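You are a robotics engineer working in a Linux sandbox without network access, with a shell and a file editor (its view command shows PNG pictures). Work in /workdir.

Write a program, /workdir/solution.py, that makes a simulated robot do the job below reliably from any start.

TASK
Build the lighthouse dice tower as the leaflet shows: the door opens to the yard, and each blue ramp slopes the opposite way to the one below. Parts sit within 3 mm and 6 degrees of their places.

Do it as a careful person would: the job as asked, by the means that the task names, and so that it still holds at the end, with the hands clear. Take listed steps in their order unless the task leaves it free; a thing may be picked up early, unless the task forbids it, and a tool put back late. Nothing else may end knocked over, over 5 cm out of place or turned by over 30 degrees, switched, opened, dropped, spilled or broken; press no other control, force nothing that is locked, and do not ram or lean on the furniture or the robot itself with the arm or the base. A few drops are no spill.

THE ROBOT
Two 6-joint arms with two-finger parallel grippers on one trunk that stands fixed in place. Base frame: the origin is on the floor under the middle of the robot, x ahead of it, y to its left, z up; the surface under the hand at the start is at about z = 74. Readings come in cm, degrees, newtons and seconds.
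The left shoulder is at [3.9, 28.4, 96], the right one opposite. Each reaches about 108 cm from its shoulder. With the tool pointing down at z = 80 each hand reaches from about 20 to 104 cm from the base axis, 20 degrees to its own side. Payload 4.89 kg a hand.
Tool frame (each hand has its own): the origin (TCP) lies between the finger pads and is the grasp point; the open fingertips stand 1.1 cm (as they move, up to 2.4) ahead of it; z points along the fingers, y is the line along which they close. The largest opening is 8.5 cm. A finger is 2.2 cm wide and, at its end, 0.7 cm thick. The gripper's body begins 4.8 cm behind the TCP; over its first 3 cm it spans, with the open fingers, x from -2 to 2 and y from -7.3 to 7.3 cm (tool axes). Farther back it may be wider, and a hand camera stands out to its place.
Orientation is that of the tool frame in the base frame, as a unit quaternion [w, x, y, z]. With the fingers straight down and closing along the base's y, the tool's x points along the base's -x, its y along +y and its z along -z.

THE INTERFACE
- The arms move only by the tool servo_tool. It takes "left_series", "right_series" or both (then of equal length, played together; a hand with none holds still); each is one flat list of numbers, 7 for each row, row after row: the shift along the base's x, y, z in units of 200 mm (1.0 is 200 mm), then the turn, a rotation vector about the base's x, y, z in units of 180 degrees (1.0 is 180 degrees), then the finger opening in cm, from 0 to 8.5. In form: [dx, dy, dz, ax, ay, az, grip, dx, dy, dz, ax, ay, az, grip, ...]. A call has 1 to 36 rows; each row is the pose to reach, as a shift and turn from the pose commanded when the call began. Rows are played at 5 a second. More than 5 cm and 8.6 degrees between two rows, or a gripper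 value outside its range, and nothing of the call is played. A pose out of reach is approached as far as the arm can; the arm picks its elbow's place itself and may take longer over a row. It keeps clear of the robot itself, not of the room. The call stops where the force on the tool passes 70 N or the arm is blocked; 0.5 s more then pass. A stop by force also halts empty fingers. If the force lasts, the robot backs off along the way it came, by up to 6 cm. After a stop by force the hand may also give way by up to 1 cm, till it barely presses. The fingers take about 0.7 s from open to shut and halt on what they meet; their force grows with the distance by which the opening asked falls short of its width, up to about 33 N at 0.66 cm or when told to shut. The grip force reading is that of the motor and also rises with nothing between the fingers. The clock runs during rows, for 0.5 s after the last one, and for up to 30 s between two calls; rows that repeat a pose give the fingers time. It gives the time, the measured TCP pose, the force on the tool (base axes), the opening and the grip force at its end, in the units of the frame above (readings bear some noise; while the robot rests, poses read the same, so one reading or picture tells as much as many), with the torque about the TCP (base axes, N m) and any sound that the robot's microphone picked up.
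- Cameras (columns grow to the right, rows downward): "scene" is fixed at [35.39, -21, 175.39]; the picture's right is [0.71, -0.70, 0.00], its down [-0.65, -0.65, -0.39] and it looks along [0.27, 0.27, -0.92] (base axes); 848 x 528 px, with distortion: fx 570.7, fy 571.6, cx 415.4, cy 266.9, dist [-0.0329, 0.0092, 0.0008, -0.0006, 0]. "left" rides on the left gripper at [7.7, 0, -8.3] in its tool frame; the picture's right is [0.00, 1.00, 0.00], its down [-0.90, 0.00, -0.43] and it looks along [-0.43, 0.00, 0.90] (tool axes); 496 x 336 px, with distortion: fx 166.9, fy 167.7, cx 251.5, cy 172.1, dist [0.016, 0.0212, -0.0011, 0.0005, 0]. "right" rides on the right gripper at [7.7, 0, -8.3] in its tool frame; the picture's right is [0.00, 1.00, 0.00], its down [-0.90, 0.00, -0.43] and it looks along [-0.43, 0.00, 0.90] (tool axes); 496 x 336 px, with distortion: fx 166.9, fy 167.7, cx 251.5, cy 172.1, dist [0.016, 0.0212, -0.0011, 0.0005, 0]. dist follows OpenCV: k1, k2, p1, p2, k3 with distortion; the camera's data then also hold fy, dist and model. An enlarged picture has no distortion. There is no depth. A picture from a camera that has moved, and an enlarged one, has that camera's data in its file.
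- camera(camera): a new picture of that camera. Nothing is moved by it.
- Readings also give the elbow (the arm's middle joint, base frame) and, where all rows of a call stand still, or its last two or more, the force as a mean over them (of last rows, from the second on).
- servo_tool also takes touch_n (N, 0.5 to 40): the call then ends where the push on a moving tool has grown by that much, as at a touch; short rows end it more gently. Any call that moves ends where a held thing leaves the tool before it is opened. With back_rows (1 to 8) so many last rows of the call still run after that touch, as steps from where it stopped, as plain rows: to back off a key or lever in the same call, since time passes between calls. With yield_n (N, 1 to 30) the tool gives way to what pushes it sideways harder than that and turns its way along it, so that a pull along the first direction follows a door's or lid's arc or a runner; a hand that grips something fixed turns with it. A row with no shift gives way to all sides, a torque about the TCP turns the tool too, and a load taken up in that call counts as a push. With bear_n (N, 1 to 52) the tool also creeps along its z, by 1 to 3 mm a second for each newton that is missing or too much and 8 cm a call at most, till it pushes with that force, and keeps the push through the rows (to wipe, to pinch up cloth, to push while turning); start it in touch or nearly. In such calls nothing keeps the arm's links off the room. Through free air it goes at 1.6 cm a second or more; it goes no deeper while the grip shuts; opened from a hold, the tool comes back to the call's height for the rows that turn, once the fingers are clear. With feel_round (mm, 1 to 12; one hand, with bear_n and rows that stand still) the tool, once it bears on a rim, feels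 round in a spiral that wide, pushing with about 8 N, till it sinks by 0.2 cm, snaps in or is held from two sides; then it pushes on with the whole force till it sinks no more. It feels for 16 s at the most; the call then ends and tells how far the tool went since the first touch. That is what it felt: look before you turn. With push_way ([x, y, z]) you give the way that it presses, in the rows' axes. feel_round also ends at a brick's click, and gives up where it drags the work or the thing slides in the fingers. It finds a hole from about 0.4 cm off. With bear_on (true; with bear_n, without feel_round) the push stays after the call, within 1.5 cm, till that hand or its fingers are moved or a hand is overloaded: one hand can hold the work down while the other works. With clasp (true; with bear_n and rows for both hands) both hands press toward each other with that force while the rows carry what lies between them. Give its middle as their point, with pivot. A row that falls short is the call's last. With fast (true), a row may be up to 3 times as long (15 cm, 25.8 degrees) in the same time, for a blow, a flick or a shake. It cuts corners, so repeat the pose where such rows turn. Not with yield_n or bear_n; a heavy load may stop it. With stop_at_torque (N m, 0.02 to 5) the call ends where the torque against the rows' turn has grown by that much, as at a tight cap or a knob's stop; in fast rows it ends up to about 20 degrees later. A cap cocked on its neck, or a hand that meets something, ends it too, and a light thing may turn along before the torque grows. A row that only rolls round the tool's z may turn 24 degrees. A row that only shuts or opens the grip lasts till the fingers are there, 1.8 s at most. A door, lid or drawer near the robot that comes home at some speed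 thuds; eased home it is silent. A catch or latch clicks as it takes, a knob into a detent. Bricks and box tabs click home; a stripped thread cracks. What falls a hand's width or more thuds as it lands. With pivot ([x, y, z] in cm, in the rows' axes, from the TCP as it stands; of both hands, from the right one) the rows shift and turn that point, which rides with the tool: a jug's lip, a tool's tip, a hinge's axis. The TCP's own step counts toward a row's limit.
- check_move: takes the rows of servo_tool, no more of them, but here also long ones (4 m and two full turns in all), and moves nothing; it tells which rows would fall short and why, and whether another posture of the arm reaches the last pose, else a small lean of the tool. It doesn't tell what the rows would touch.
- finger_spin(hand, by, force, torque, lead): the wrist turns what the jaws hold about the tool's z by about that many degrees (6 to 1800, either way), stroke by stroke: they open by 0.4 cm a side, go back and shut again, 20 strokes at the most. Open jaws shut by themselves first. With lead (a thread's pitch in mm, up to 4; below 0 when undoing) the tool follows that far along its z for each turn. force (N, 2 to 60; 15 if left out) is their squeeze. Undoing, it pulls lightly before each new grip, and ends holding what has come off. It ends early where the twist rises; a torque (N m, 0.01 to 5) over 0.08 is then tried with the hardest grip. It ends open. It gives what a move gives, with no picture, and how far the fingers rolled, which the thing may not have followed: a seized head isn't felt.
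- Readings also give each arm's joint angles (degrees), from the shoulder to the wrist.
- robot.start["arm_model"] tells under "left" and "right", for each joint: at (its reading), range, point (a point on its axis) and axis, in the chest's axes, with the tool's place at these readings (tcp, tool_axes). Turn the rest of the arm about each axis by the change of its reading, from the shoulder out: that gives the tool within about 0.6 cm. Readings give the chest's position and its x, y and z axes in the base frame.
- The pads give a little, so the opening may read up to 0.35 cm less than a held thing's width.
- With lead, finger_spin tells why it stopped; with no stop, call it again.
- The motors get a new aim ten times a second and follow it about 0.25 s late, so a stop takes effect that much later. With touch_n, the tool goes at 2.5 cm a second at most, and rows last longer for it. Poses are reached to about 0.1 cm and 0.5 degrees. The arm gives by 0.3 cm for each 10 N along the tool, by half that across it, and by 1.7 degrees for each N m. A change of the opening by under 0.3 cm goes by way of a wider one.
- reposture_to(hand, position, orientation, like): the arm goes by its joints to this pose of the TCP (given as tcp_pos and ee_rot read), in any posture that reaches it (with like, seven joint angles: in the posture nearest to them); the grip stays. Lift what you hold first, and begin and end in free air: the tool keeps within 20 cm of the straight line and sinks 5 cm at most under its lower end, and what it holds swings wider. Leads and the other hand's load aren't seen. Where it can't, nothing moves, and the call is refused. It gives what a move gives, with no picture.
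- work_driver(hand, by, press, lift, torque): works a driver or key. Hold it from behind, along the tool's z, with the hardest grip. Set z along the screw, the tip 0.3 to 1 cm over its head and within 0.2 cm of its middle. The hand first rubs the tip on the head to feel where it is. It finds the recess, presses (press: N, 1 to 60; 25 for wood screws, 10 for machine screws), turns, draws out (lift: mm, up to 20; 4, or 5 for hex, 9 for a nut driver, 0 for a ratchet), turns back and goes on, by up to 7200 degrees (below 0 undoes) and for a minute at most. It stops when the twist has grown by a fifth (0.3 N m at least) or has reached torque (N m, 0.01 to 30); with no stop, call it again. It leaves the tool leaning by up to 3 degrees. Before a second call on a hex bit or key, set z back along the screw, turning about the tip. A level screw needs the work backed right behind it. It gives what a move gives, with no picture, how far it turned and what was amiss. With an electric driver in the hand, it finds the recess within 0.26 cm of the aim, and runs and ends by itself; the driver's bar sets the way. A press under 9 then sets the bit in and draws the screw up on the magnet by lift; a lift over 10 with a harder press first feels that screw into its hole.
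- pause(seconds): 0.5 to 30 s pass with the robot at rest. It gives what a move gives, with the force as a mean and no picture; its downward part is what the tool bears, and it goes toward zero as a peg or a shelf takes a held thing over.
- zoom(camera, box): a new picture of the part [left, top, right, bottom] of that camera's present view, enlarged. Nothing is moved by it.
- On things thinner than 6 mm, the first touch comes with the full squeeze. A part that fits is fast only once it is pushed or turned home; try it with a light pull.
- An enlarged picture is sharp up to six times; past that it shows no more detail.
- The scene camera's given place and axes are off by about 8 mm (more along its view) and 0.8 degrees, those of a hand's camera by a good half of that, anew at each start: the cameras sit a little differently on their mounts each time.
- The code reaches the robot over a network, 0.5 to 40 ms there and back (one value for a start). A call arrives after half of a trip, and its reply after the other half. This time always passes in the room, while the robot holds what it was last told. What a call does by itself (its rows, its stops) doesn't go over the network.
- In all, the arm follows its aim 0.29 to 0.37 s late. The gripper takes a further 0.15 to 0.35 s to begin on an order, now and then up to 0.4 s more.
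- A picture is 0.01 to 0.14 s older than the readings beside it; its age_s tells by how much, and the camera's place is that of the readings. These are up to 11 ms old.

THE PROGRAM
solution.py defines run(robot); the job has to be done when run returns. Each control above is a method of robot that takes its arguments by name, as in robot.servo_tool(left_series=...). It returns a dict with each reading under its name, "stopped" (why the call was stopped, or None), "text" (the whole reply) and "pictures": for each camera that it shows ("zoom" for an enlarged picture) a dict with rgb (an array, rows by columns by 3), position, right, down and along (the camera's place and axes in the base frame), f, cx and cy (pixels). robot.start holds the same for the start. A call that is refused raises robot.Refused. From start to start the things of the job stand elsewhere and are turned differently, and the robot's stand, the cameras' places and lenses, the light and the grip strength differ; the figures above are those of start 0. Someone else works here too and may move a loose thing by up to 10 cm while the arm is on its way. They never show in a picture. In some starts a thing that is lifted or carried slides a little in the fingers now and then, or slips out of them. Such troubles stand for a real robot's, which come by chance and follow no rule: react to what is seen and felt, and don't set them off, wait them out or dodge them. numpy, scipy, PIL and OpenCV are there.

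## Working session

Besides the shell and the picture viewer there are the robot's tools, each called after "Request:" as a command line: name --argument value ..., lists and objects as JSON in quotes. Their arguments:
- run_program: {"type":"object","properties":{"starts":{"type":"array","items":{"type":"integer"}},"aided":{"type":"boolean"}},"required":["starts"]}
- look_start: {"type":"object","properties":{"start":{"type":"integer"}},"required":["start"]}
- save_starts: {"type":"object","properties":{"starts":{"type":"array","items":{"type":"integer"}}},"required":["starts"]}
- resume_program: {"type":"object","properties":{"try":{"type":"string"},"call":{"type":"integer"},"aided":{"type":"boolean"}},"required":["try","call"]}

Start 0 reads:
clock: 0.0
left_tcp_pos: [51.85, 21.34, 108.26]
left_ee_rot: [0.0, 0.0, 1.0, 0.0]
left_contact_force: [0.9, -0.9, -0.7]
left_wrist_torque: [0.0, 0.0, -0.01]
left_opening: 8.52
left_gripper_force: 0.1
left_joint angles: [8.8, -0.3, 0.0, 99.2, 98.9, 90.0, 8.8]
left_elbow: [5.65, 41.26, 138.65]
right_tcp_pos: [66.18, -31.42, 99.78]
right_ee_rot: [0.0, 0.0, 1.0, 0.0]
right_contact_force: [-0.7, 0.0, -0.2]
right_wrist_torque: [0.01, 0.0, 0.02]
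right_opening: 8.5
right_gripper_force: 0.0
right_joint angles: [-2.7, 17.1, 0.0, 91.7, 108.8, 90.0, -2.7]
right_elbow: [18.46, -42.03, 136.31]
chest position: [0.0, 0.0, 95.99]
chest axes: [[1.0, 0.0004, 0.0], [-0.0004, 1.0, 0.0], [0.0, 0.0, 1.0]]
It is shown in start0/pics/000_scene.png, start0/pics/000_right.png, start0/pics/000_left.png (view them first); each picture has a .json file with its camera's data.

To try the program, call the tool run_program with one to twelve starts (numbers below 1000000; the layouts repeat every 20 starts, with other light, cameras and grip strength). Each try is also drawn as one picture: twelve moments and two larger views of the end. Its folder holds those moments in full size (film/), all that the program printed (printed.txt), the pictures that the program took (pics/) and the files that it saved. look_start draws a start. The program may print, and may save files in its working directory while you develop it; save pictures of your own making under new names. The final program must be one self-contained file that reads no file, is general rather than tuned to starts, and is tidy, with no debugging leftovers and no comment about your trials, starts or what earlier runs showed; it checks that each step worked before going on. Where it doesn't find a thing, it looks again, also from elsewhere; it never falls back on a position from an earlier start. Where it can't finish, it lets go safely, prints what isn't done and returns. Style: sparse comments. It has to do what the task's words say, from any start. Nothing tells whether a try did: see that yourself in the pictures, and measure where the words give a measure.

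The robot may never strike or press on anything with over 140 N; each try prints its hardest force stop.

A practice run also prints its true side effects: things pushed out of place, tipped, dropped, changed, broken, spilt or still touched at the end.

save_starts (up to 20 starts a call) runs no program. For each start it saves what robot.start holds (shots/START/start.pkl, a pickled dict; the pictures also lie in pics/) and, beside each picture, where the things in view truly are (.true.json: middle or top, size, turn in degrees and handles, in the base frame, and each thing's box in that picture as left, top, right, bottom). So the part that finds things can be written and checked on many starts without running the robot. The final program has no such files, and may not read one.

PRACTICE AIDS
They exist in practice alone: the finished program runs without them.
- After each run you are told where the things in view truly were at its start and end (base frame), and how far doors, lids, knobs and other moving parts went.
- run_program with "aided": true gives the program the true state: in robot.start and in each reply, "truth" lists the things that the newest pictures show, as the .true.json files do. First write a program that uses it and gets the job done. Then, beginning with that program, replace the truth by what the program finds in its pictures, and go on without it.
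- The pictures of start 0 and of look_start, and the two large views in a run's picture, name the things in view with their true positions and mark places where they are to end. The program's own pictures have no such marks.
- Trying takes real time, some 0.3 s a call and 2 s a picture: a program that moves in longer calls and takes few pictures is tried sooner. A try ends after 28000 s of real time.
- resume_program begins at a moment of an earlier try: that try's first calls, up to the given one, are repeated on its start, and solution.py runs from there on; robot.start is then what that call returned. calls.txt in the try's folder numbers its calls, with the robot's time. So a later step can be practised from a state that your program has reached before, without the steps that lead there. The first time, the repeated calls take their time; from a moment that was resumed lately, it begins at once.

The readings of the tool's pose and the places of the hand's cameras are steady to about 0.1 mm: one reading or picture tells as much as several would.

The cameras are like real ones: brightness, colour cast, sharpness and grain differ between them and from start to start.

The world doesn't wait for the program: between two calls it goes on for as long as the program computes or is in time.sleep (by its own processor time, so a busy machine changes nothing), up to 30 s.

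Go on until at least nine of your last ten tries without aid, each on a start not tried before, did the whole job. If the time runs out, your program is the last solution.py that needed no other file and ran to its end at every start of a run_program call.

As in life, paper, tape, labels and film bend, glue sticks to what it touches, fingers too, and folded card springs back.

```bash
cd /workdir; ls -laR . | head -50; cat start0/pics/*.json; nproc; python3 -c "import cv2, numpy, scipy; print(cv2.__version__, numpy.__version__, scipy.__version__)"
```

```text
.:
total 16
drwxr-xr-x  4 agent agent 4096 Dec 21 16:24 .
drwxr-xr-x 22 root  root  4096 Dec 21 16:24 ..
drwxr-xr-x  2 agent agent 4096 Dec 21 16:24 pics
drwxr-xr-x  3 agent agent 4096 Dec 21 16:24 start0

./pics:
total 8
drwxr-xr-x 2 agent agent 4096 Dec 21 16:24 .
drwxr-xr-x 4 agent agent 4096 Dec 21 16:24 ..

./start0:
total 12
drwxr-xr-x 3 agent agent 4096 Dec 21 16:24 .
drwxr-xr-x 4 agent agent 4096 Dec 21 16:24 ..
drwxr-xr-x 2 agent agent 4096 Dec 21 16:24 pics

./start0/pics:
total 1080
drwxr-xr-x 2 agent agent   4096 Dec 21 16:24 .
drwxr-xr-x 3 agent agent   4096 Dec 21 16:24 ..
-rw-r--r-- 1 agent agent    270 Jan  1  1970 000_left.json
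-rw-r--r-- 1 agent agent 225188 Jan  1  1970 000_left.png
-rw-r--r-- 1 agent agent    272 Jan  1  1970 000_right.json
-rw-r--r-- 1 agent agent 234222 Jan  1  1970 000_right.png
-rw-r--r-- 1 agent agent    273 Jan  1  1970 000_scene.json
-rw-r--r-- 1 agent agent 621996 Jan  1  1970 000_scene.png
{"position": [44.19, 21.35, 116.5], "right": [-0.0005, 1.0, 0.0022], "down": [0.9033, -0.0005, 0.4291], "along": [0.4291, 0.0023, -0.9033], "f": 166.9, "cx": 251.5, "cy": 172.1, "fy": 167.7, "dist": [0.016, 0.0212, -0.0011, 0.0005, 0], "model": "radial", "age_s": 0.031}{"position": [58.53, -31.35, 108.09], "right": [-0.0005, 1.0, 0.0021], "down": [0.9029, -0.0005, 0.4298], "along": [0.4298, 0.0022, -0.9029], "f": 166.9, "cx": 251.5, "cy": 172.1, "fy": 167.7, "dist": [0.016, 0.0212, -0.0011, 0.0005, 0], "model": "radial", "age_s": 0.031}{"position": [35.39, -21.0, 175.39], "right": [0.7093, -0.7049, 0.0], "down": [-0.6503, -0.6544, -0.3858], "along": [0.272, 0.2737, -0.9226], "f": 570.7, "cx": 415.4, "cy": 266.9, "fy": 571.6, "dist": [-0.0329, 0.0092, 0.0008, -0.0006, 0], "model": "radial", "age_s": 0.03}2
4.12.0 2.3.5 1.16.1
```

View /workdir/start0/pics/000_scene.png

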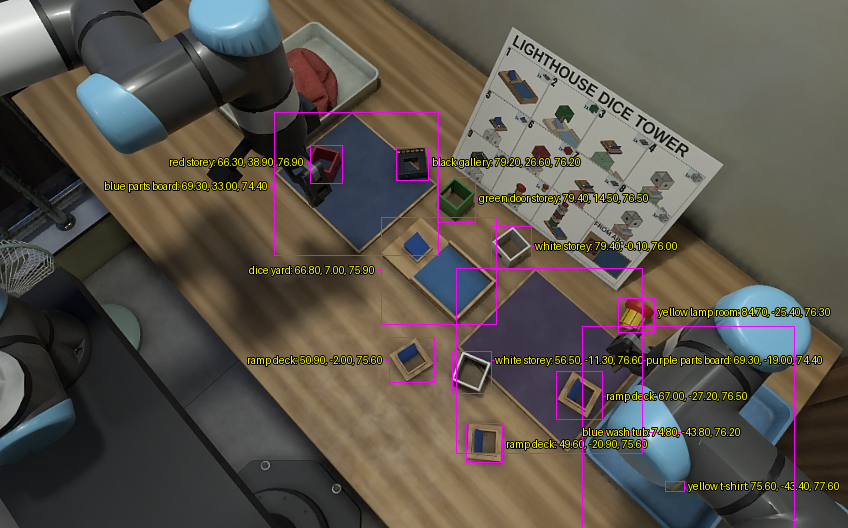

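View /workdir/start0/pics/000_right.png

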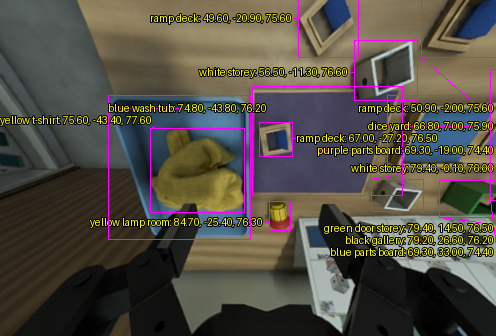

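View /workdir/start0/pics/000_left.png

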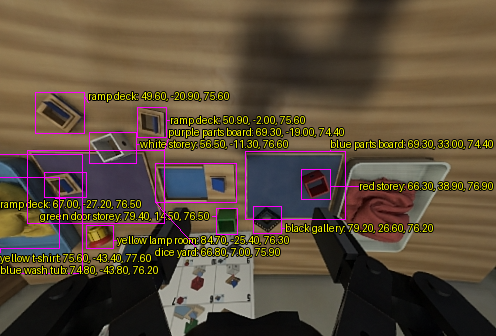

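Request:
save_starts --starts '[0,1,2,3,4,5,6,7,8,9,10,11,12,13,14,15,16,17,18,19]'

```text
shots/0: start.pkl, pics/000_scene.true.json, pics/000_right.true.json, pics/000_left.true.json
shots/1: start.pkl, pics/000_scene.true.json, pics/000_right.true.json, pics/000_left.true.json
shots/2: start.pkl, pics/000_scene.true.json, pics/000_right.true.json, pics/000_left.true.json
shots/3: start.pkl, pics/000_scene.true.json, pics/000_right.true.json, pics/000_left.true.json
shots/4: start.pkl, pics/000_scene.true.json, pics/000_right.true.json, pics/000_left.true.json
shots/5: start.pkl, pics/000_scene.true.json, pics/000_right.true.json, pics/000_left.true.json
shots/6: start.pkl, pics/000_scene.true.json, pics/000_right.true.json, pics/000_left.true.json
shots/7: start.pkl, pics/000_scene.true.json, pics/000_right.true.json, pics/000_left.true.json
shots/8: start.pkl, pics/000_scene.true.json, pics/000_right.true.json, pics/000_left.true.json
shots/9: start.pkl, pics/000_scene.true.json, pics/000_right.true.json, pics/000_left.true.json
shots/10: start.pkl, pics/000_scene.true.json, pics/000_right.true.json, pics/000_left.true.json
shots/11: start.pkl, pics/000_scene.true.json, pics/000_right.true.json, pics/000_left.true.json
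shots/12: start.pkl, pics/000_scene.true.json, pics/000_right.true.json, pics/000_left.true.json
shots/13: start.pkl, pics/000_scene.true.json, pics/000_right.true.json, pics/000_left.true.json
shots/14: start.pkl, pics/000_scene.true.json, pics/000_right.true.json, pics/000_left.true.json
shots/15: start.pkl, pics/000_scene.true.json, pics/000_right.true.json, pics/000_left.true.json
shots/16: start.pkl, pics/000_scene.true.json, pics/000_right.true.json, pics/000_left.true.json
shots/17: start.pkl, pics/000_scene.true.json, pics/000_right.true.json, pics/000_left.true.json
shots/18: start.pkl, pics/000_scene.true.json, pics/000_right.true.json, pics/000_left.true.json
shots/19: start.pkl, pics/000_scene.true.json, pics/000_right.true.json, pics/000_left.true.json
```

```bash
cd /workdir; cat > solution.py <<'EOF'
import numpy as np
from PIL import Image
def run(robot):
    print(robot.start.keys())
    print(robot.start['text'])
    print(robot.start.get('truth'))
    print(robot.start['arm_model'])
    for i,b in enumerate([[440,20,740,300],[480,40,620,140],[560,90,700,200],[450,110,590,210],[530,170,690,290],[370,200,510,330],[380,320,520,470],[380,130,540,280],[540,280,680,430],[280,120,400,210]]):
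        r=robot.zoom(camera='scene',box=b)
        print(r['text'])
        print({k:(v.shape if k=='rgb' else v) for k,v in r['pictures']['zoom'].items()})
EOF
```

```text
(no output)
```

Request:
run_program --starts '[0]' --aided true

```text
start 0: the program ran to its end; ended at 0 s after 10 calls; force stops 0; side effects: none; picture: runs/002_start0/film.png
truly, at the start (base frame, cm): green door storey middle [79.4, 14.5, 76.5], turned 92.0 degrees; ramp deck middle [50.9, -2.0, 75.6], turned -101.0 degrees; white storey middle [79.4, -0.1, 76.0], turned -97.0 degrees; ramp deck middle [49.6, -20.9, 75.6], turned -50.0 degrees; red storey middle [66.3, 38.9, 76.9], turned -153.0 degrees; ramp deck middle [67.0, -27.2, 76.5], turned -79.0 degrees; white storey middle [56.5, -11.3, 76.6], turned 22.0 degrees; black gallery middle [79.2, 26.6, 76.2], turned 141.0 degrees; yellow lamp room middle [84.7, -25.4, 76.3], turned -80.0 degrees; yellow t-shirt middle [75.6, -43.4, 77.6]; purple parts board middle [69.3, -19.0, 74.4], turned -90.0 degrees; blue wash tub middle [74.8, -43.8, 76.2], turned 90.0 degrees; dice yard middle [66.8, 7.0, 75.9], turned -90.0 degrees; blue parts board middle [69.3, 33.0, 74.4], turned -90.0 degrees
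truly, at the end (base frame, cm): green door storey middle [79.4, 14.5, 76.5], turned 92.0 degrees; ramp deck middle [50.9, -2.0, 75.6], turned -101.0 degrees; white storey middle [79.4, -0.1, 76.0], turned -97.0 degrees; ramp deck middle [49.6, -20.9, 75.6], turned -50.0 degrees; red storey middle [66.3, 38.9, 76.9], turned -153.0 degrees; ramp deck middle [67.0, -27.2, 76.5], turned -79.0 degrees; white storey middle [56.5, -11.3, 76.6], turned 22.0 degrees; black gallery middle [79.2, 26.6, 76.2], turned 141.0 degrees; yellow lamp room middle [84.7, -25.4, 76.3], turned -80.0 degrees; yellow t-shirt middle [75.6, -43.4, 77.6]; purple parts board middle [69.3, -19.0, 74.4], turned -90.0 degrees; blue wash tub middle [74.8, -43.8, 76.2], turned 90.0 degrees; dice yard middle [66.8, 7.0, 75.9], turned -90.0 degrees; blue parts board middle [69.3, 33.0, 74.4], turned -90.0 degrees
51.5, 'cx': -278.2, 'cy': 1183.7, 'age_s': 0.04, 'rgb': (527, 848, 3)}
4.71 times; it has an f, cx and cy of its own
{'position': array([ 35.39, -21.  , 175.39]), 'right': array([ 0.7093, -0.7049,  0.    ]), 'down': array([-0.6503, -0.6544, -0.3858]), 'along': array([ 0.272 ,  0.2737, -0.9226]), 'f': 2688.3, 'cx': -596.0, 'cy': 842.4, 'age_s': 0.036, 'rgb': (527, 848, 3)}
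5.22 times; it has an f, cx and cy of its own
{'position': array([ 35.39, -21.  , 175.39]), 'right': array([ 0.7093, -0.7049,  0.    ]), 'down': array([-0.6503, -0.6544, -0.3858]), 'along': array([ 0.272 ,  0.2737, -0.9226]), 'f': 2981.2, 'cx': -125.6, 'cy': 823.9, 'age_s': 0.033, 'rgb': (527, 848, 3)}
4.36 times; it has an f, cx and cy of its own
{'position': array([ 35.39, -21.  , 175.39]), 'right': array([ 0.7093, -0.7049,  0.    ]), 'down': array([-0.6503, -0.6544, -0.3858]), 'along': array([ 0.272 ,  0.2737, -0.9226]), 'f': 2487.1, 'cx': -430.2, 'cy': 425.7, 'age_s': 0.029, 'rgb': (527, 848, 3)}
4.05 times; it has an f, cx and cy of its own
{'position': array([ 35.39, -21.  , 175.39]), 'right': array([ 0.7093, -0.7049,  0.    ]), 'down': array([-0.6503, -0.6544, -0.3858]), 'along': array([ 0.272 ,  0.2737, -0.9226]), 'f': 2312.5, 'cx': 323.9, 'cy': 271.2, 'age_s': 0.039, 'rgb': (527, 848, 3)}
3.50 times; it has an f, cx and cy of its own
{'position': array([ 35.39, -21.  , 175.39]), 'right': array([ 0.7093, -0.7049,  0.    ]), 'down': array([-0.6503, -0.6544, -0.3858]), 'along': array([ 0.272 ,  0.2737, -0.9226]), 'f': 1995.9, 'cx': 302.1, 'cy': -185.4, 'age_s': 0.036, 'rgb': (527, 848, 3)}
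3.50 times; it has an f, cx and cy of its own
{'position': array([ 35.39, -21.  , 175.39]), 'right': array([ 0.7093, -0.7049,  0.    ]), 'down': array([-0.6503, -0.6544, -0.3858]), 'along': array([ 0.272 ,  0.2737, -0.9226]), 'f': 1999.2, 'cx': 266.8, 'cy': 480.8, 'age_s': 0.032, 'rgb': (527, 848, 3)}
3.49 times; it has an f, cx and cy of its own
{'position': array([ 35.39, -21.  , 175.39]), 'right': array([ 0.7093, -0.7049,  0.    ]), 'down': array([-0.6503, -0.6544, -0.3858]), 'along': array([ 0.272 ,  0.2737, -0.9226]), 'f': 1989.1, 'cx': -259.2, 'cy': -45.8, 'age_s': 0.029, 'rgb': (527, 848, 3)}
5.82 times; it has an f, cx and cy of its own
{'position': array([ 35.39, -21.  , 175.39]), 'right': array([ 0.7093, -0.7049,  0.    ]), 'down': array([-0.6503, -0.6544, -0.3858]), 'along': array([ 0.272 ,  0.2737, -0.9226]), 'f': 3320.8, 'cx': 864.1, 'cy': 857.2, 'age_s': 0.025, 'rgb': (527, 848, 3)}
```

```bash
cd /workdir; ls -R runs | head -60; head -c 7000 runs/002_start0/printed.txt; cat shots/0/pics/000_scene.true.json
```

```text
runs:
002_start0

runs/002_start0:
calls.txt
film
film.png
pics
printed.txt
solution.py

runs/002_start0/film:
00_0s.png
01_0s.png
02_0s.png
03_0s.png
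04_0s.png
05_0s.png
06_0s.png
07_0s.png
08_0s.png
09_0s.png
10_0s.png
11_0s.png

runs/002_start0/pics:
000_left.json
000_left.png
000_right.json
000_right.png
000_scene.json
000_scene.png
001_zoom.json
001_zoom.png
002_zoom.json
002_zoom.png
003_zoom.json
003_zoom.png
004_zoom.json
004_zoom.png
005_zoom.json
005_zoom.png
006_zoom.json
006_zoom.png
007_zoom.json
007_zoom.png
008_zoom.json
008_zoom.png
009_zoom.json
009_zoom.png
010_zoom.json
010_zoom.png
dict_keys(['stopped', 'text', 'clock', 'left_tcp_pos', 'left_ee_rot', 'left_contact_force', 'left_wrist_torque', 'left_opening', 'left_gripper_force', 'left_joint angles', 'left_elbow', 'right_tcp_pos', 'right_ee_rot', 'right_contact_force', 'right_wrist_torque', 'right_opening', 'right_gripper_force', 'right_joint angles', 'right_elbow', 'chest position', 'chest axes', 'truth', 'pictures', 'arm_model'])
clock: 0.0
left_tcp_pos: [51.85, 21.34, 108.26]
left_ee_rot: [0.0, 0.0, 1.0, 0.0]
left_contact_force: [0.9, -0.9, -0.7]
left_wrist_torque: [0.0, 0.0, -0.01]
left_opening: 8.52
left_gripper_force: 0.1
left_joint angles: [8.8, -0.3, 0.0, 99.2, 98.9, 90.0, 8.8]
left_elbow: [5.65, 41.26, 138.65]
right_tcp_pos: [66.18, -31.42, 99.78]
right_ee_rot: [0.0, 0.0, 1.0, 0.0]
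right_contact_force: [-0.7, 0.0, -0.2]
right_wrist_torque: [0.01, 0.0, 0.02]
right_opening: 8.5
right_gripper_force: 0.0
right_joint angles: [-2.7, 17.1, 0.0, 91.7, 108.8, 90.0, -2.7]
right_elbow: [18.46, -42.03, 136.31]
chest position: [0.0, 0.0, 95.99]
chest axes: [[1.0, 0.0004, 0.0], [-0.0004, 1.0, 0.0], [0.0, 0.0, 1.0]]
[{'name': 'green door storey', 'centre': [79.4, 14.5, 76.5], 'size': [5.2, 5.2, 5.0], 'yaw': 92.0, 'tilt': 0, 'foot_top_z': [74.0, 79.0]}, {'name': 'ramp deck', 'centre': [50.9, -2.0, 75.6], 'size': [5.8, 5.8, 3.3], 'yaw': -101.0, 'tilt': 0, 'foot_top_z': [74.0, 77.3]}, {'name': 'white storey', 'centre': [79.4, -0.1, 76.0], 'size': [5.2, 5.2, 4.0], 'yaw': -97.0, 'tilt': 0, 'foot_top_z': [74.0, 78.0]}, {'name': 'ramp deck', 'centre': [49.6, -20.9, 75.6], 'size': [5.8, 5.8, 3.3], 'yaw': -50.0, 'tilt': 0, 'foot_top_z': [74.0, 77.3]}, {'name': 'red storey', 'centre': [66.3, 38.9, 76.9], 'size': [5.2, 5.2, 4.0], 'yaw': -153.0, 'tilt': 0, 'foot_top_z': [74.9, 78.9]}, {'name': 'ramp deck', 'centre': [67.0, -27.2, 76.5], 'size': [5.8, 5.8, 3.3], 'yaw': -79.0, 'tilt': 0, 'foot_top_z': [74.9, 78.2]}, {'name': 'white storey', 'centre': [56.5, -11.3, 76.6], 'size': [5.2, 5.2, 4.0], 'yaw': 22.0, 'tilt': 11, 'foot_top_z': [74.0, 79.2]}, {'name': 'black gallery', 'centre': [79.2, 26.6, 76.2], 'size': [6.0, 6.0, 2.6], 'yaw': 141.0, 'tilt': 0, 'foot_top_z': [74.9, 77.5]}, {'name': 'yellow lamp room', 'centre': [84.7, -25.4, 76.3], 'size': [5.2, 5.2, 5.2], 'yaw': -80.0, 'tilt': 79, 'foot_top_z': [72.9, 79.6]}, {'name': 'yellow t-shirt', 'centre': [75.6, -43.4, 77.6], 'corners': [[65.8, -48.1, 75.5], [81.3, -53.2, 75.1], [83.6, -34.4, 74.7], [70.4, -35.7, 74.7]], 'top_z': 84.7}, {'name': 'purple parts board', 'centre': [69.3, -19.0, 74.4], 'size': [26.0, 22.0, 0.9], 'yaw':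 -90.0, 'tilt': 0, 'foot_top_z': [74.0, 74.9]}, {'name': 'blue wash tub', 'centre': [74.8, -43.8, 76.2], 'size': [22.2, 30.0, 4.5], 'yaw': 90.0, 'tilt': 0, 'foot_top_z': [74.0, 78.5]}, {'name': 'dice yard', 'centre': [66.8, 7.0, 75.9], 'size': [20.0, 11.0, 3.9], 'yaw': -90.0, 'tilt': 0, 'foot_top_z': [74.0, 77.9]}, {'name': 'blue parts board', 'centre': [69.3, 33.0, 74.4], 'size': [26.0, 22.0, 0.9], 'yaw': -90.0, 'tilt': 0, 'foot_top_z': [74.0, 74.9]}]
{'left': {'at': [8.83, -0.34, 0.0, 99.21, 98.87, 90.0, 8.85], 'range': [[-170.0, 170.0], [-95.0, 112.0], [0.0, 0.0], [2.0, 164.0], [-66.0, 273.0], [-170.0, 170.0], [-175.0, 175.0]], 'point': [[6.0, 42.0, 0.0], [3.88, 28.36, 0.0], [3.88, 28.36, 0.0], [5.64, 41.35, 42.5], [43.91, 35.4, 36.46], [41.96, 22.85, 36.46], [51.85, 21.32, 26.46]], 'axis': [[0.0, 0.0, -1.0], [0.1535, 0.9882, 0.0], [0.0, 0.0, 0.0], [0.1535, 0.9882, 0.0], [-0.1535, -0.9882, 0.0], [0.9882, -0.1535, 0.0], [0.0, 0.0, 1.0]], 'slides': [False, False, False, False, False, False, False], 'tcp': [51.85, 21.32, 12.25], 'tool_axes': [[-1.0, -0.0004, 0.0], [-0.0004, 1.0, 0.0], [0.0, 0.0, -1.0]]}, 'right': {'at': [-2.71, 17.09, 0.0, 91.75, 108.85, 90.01, -2.73], 'range': [[-170.0, 170.0], [-95.0, 112.0], [0.0, 0.0], [2.0, 164.0], [-66.0, 273.0], [-170.0, 170.0], [-175.0, 175.0]], 'point': [[6.0, -42.0, 0.0], [6.65, -28.22, 0.0], [6.65, -28.22, 0.0], [18.51, -41.89, 40.62], [55.57, -43.65, 27.97], [56.17, -30.96, 27.97], [66.16, -31.43, 17.97]], 'axis': [[0.0, 0.0, 1.0], [0.0473, 0.9989, 0.0], [0.0, 0.0, 0.0], [0.0473, 0.9989, 0.0], [-0.0473, -0.9989, 0.0], [-0.9989, 0.0473, -0.0002], [0.0002, -0.0002, -1.0]], 'slides': [False, False, False, False, False, False, False], 'tcp': [66.16, -31.44, 3.76], 'tool_axes': [[-1.0, -0.0004, -0.0002], [-0.0004, 1.0, -0.0002], [0.0002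, -0.0002, -1.0]]}}
1.85 times; it has an f, cx and cy of its own
{'position': array([ 35.39, -21.  , 175.39]), 'right': array([ 0.7093, -0.7049,  0.    ]), 'down': array([-0.6503, -0.6544, -0.3858]), 'along': array([ 0.272 ,  0.2737, -0.9226]), 'f': 1058.5, 'cx': 95.0, 'cy': 465.1, 'age_s': 0.033, 'rgb': (527, 848, 3)}
5.17 times; it has an f, cx and cy of its own
{'position': array([ 35.39, -21.  , 175.39]), 'right': array([ 0.7093, -0.7049,  0.    ]), 'down': array([-0.6503, -0.6544, -0.3858]), 'along': array([ 0.272 ,  0.2737, -0.9226]), 'f': 2951.5, 'cx': -278.2, 'cy': 1183.7, 'age_s': 0.04, 'rgb': (527, 848, 3)}
4.71 times; it has an f, cx and cy of its own
{'position': array([ 35.39, -21.  , 175.39]), 'right': array([ 0.7093, -0.7049,  0.    ]), 'down': array([-0.6503, -0.6544, -0.3858]), 'along': array([ 0.272 ,  0.2737, -0.9226]), 'f': 2688.3, 'cx': -596.0, 'cy': 842.4, 'age_s': 0.036, 'rgb': (527, 848, 3)}
5.22 times; it has an f, cx and cy of its own
{'position': array([ 35.39, -21.  , 175.39]), 'right': array([ 0.7093, -0.7049,  0.    ]), 'down': array([-0.6503, -0.6544, -0.3858]), 'along': array([ 0.272 ,  0.2737, -0.9226]), 'f': 2981.2, 'cx': -125.6, 'cy': 823.9, 'age_s': 0.033, 'rgb': (527, 848, 3)}
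4.36 times; it has an f, cx and cy of its own
{'position': array([ 35.39, -21.  , 175.39]), 'right': array([ 0.7093, -0.7049,  0.    ]), 'down': array([-0.6503, -0.6544, -0.3858]), 'along': array([ 0.272 ,  0.2737, -0.9226]), 'f': 2487.1, 'cx': -430.2, 'cy': 425.7, 'age_s': 0.029, 'rgb': (527, 848, 3)}
4.05 times; it has an f, cx and cy of its own
{'position': array([ 35.39, -21.  , 175.39]), 'right': array([ 0.7093, -0.7049,  0.    ]), 'down': array([-0.6503, -0.6544, -0.3858]), 'along': array([ 0.272 ,  0.2737, -0.9226]), 'f': 2312.5, 'cx': 323.9, 'cy': 271.2, 'age_s': 0.039, 'rgb': (527, 848, 3)}
3.50 times; it has an f, cx and cy of its own
{'position': array([ 35.39, -21.  , 175.39]), 'right': array([ 0.7093, -0.7049,  0.    ]), 'down': array([-0.6503, -0.6544, -0.3858]), 'along': array([ 0.272 ,  0.2737, -0.9226]), 'f': 1995.9, 'cx': 302.1, 'cy': -185.4, 'age_s': 0.036, 'rgb': (527, 848, 3)}
3.50 times; it has an f, cx and cy of its own
{'position': array([ 35.39, -21.  , 175.39]), 'right': array([ 0.7093, -0.7049,  0.    ]), 'down': array([-0.6503, -0.6544, -0.3858]), 'along': array([ 0.272 ,  0.2737, -0.9226]), 'f': 1999.2, 'cx': 266.8, 'cy': 480.8, 'age_s': 0.032, 'rgb': (527, 848, 3)}
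3.49 times; it has an f, cx and cy of its own
{'position': array([ 35.39, -21.  , 175.39]), 'right': array([ 0.7093, -0.7049,  0.    ]), 'down': array([-0.6503, -0.654{"time_s": 0.0, "things": [{"name": "green door storey", "centre": [79.4, 14.5, 76.5], "size": [5.2, 5.2, 5.0], "yaw": 92.0, "tilt": 0, "foot_top_z": [74.0, 79.0], "box": [437, 177, 475, 222]}, {"name": "ramp deck", "centre": [50.9, -2.0, 75.6], "size": [5.8, 5.8, 3.3], "yaw": -101.0, "tilt": 0, "foot_top_z": [74.0, 77.3], "box": [389, 337, 434, 382]}, {"name": "white storey", "centre": [79.4, -0.1, 76.0], "size": [5.2, 5.2, 4.0], "yaw": -97.0, "tilt": 0, "foot_top_z": [74.0, 78.0], "box": [491, 226, 531, 269]}, {"name": "ramp deck", "centre": [49.6, -20.9, 75.6], "size": [5.8, 5.8, 3.3], "yaw": -50.0, "tilt": 0, "foot_top_z": [74.0, 77.3], "box": [466, 423, 502, 462]}, {"name": "red storey", "centre": [66.3, 38.9, 76.9], "size": [5.2, 5.2, 4.0], "yaw": -153.0, "tilt": 0, "foot_top_z": [74.9, 78.9], "box": [310, 145, 342, 183]}, {"name": "ramp deck", "centre": [67.0, -27.2, 76.5], "size": [5.8, 5.8, 3.3], "yaw": -79.0, "tilt": 0, "foot_top_z": [74.9, 78.2], "box": [556, 371, 602, 419]}, {"name": "white storey", "centre": [56.5, -11.3, 76.6], "size": [5.2, 5.2, 4.0], "yaw": 22.0, "tilt": 11, "foot_top_z": [74.0, 79.2], "box": [452, 351, 491, 393]}, {"name": "black gallery", "centre": [79.2, 26.6, 76.2], "size": [6.0, 6.0, 2.6], "yaw": 141.0, "tilt": 0, "foot_top_z": [74.9, 77.5], "box": [396, 147, 428, 180]}, {"name": "yellow lamp room", "centre": [84.7, -25.4, 76.3], "size": [5.2, 5.2, 5.2], "yaw": -80.0, "tilt": 79, "foot_top_z": [72.9, 79.6], "box": [618, 298, 654, 332]}, {"name": "yellow t-shirt", "centre": [75.6, -43.4, 77.6], "corners": [[65.8, -48.1, 75.5], [81.3, -53.2, 75.1], [83.6, -34.4, 74.7], [70.4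, -35.7, 74.7]], "top_z": 84.7, "box": [665, 481, 684, 491]}, {"name": "purple parts board", "centre": [69.3, -19.0, 74.4], "size": [26.0, 22.0, 0.9], "yaw": -90.0, "tilt": 0, "foot_top_z": [74.0, 74.9], "box": [456, 268, 642, 453]}, {"name": "blue wash tub", "centre": [74.8, -43.8, 76.2], "size": [22.2, 30.0, 4.5], "yaw": 90.0, "tilt": 0, "foot_top_z": [74.0, 78.5], "box": [582, 326, 794, 542]}, {"name": "dice yard", "centre": [66.8, 7.0, 75.9], "size": [20.0, 11.0, 3.9], "yaw": -90.0, "tilt": 0, "foot_top_z": [74.0, 77.9], "box": [381, 217, 496, 324]}, {"name": "blue parts board", "centre": [69.3, 33.0, 74.4], "size": [26.0, 22.0, 0.9], "yaw": -90.0, "tilt": 0, "foot_top_z": [74.0, 74.9], "box": [274, 112, 438, 255]}]}
```

View /workdir/runs/002_start0/pics/001_zoom.png

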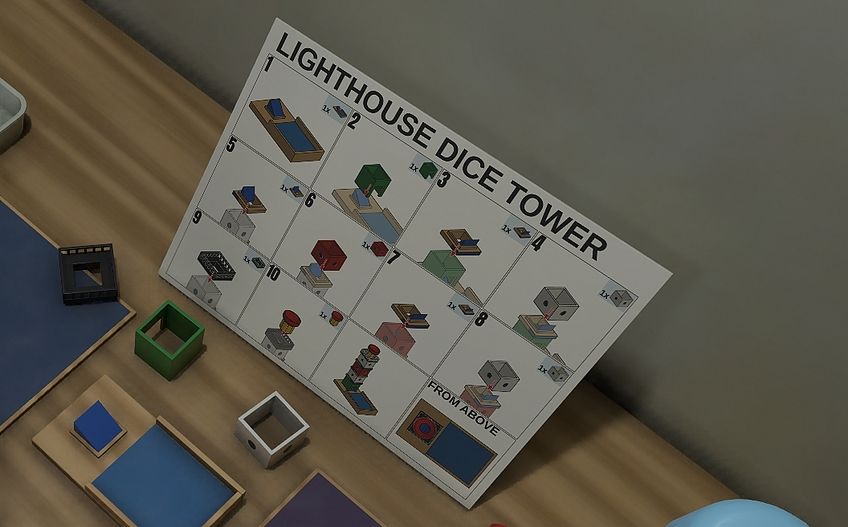

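View /workdir/runs/002_start0/pics/002_zoom.png

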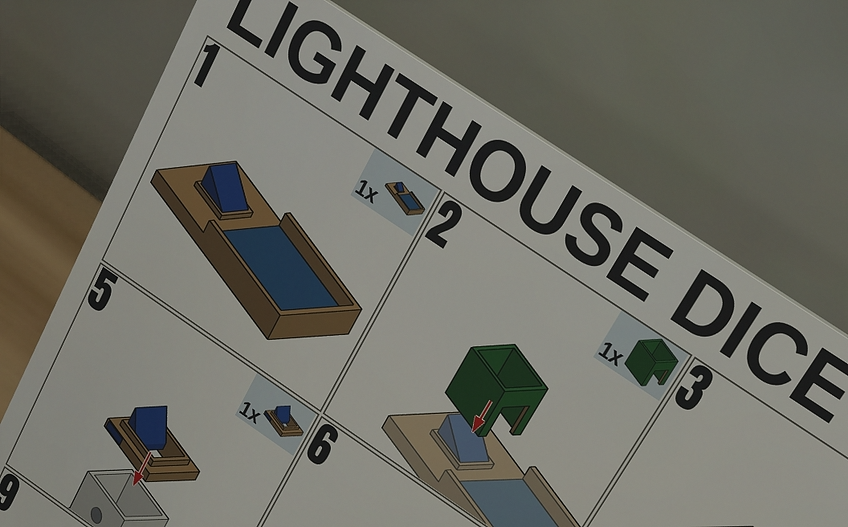

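View /workdir/runs/002_start0/pics/003_zoom.png

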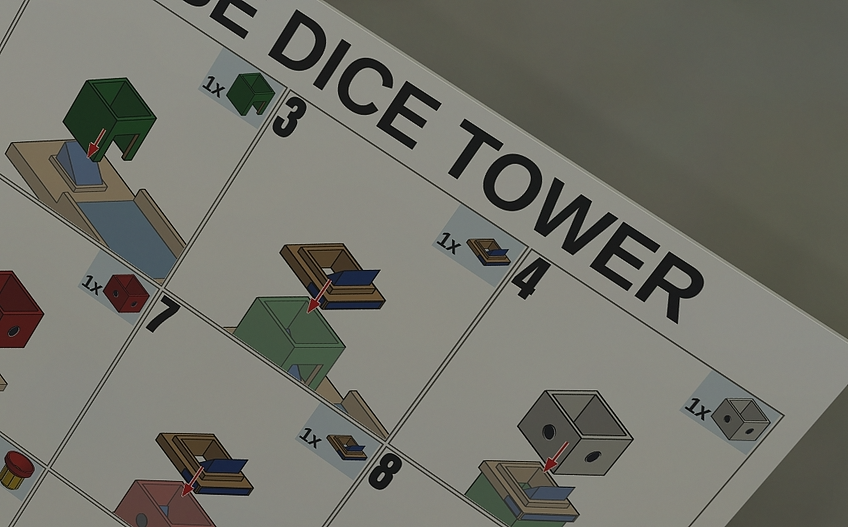

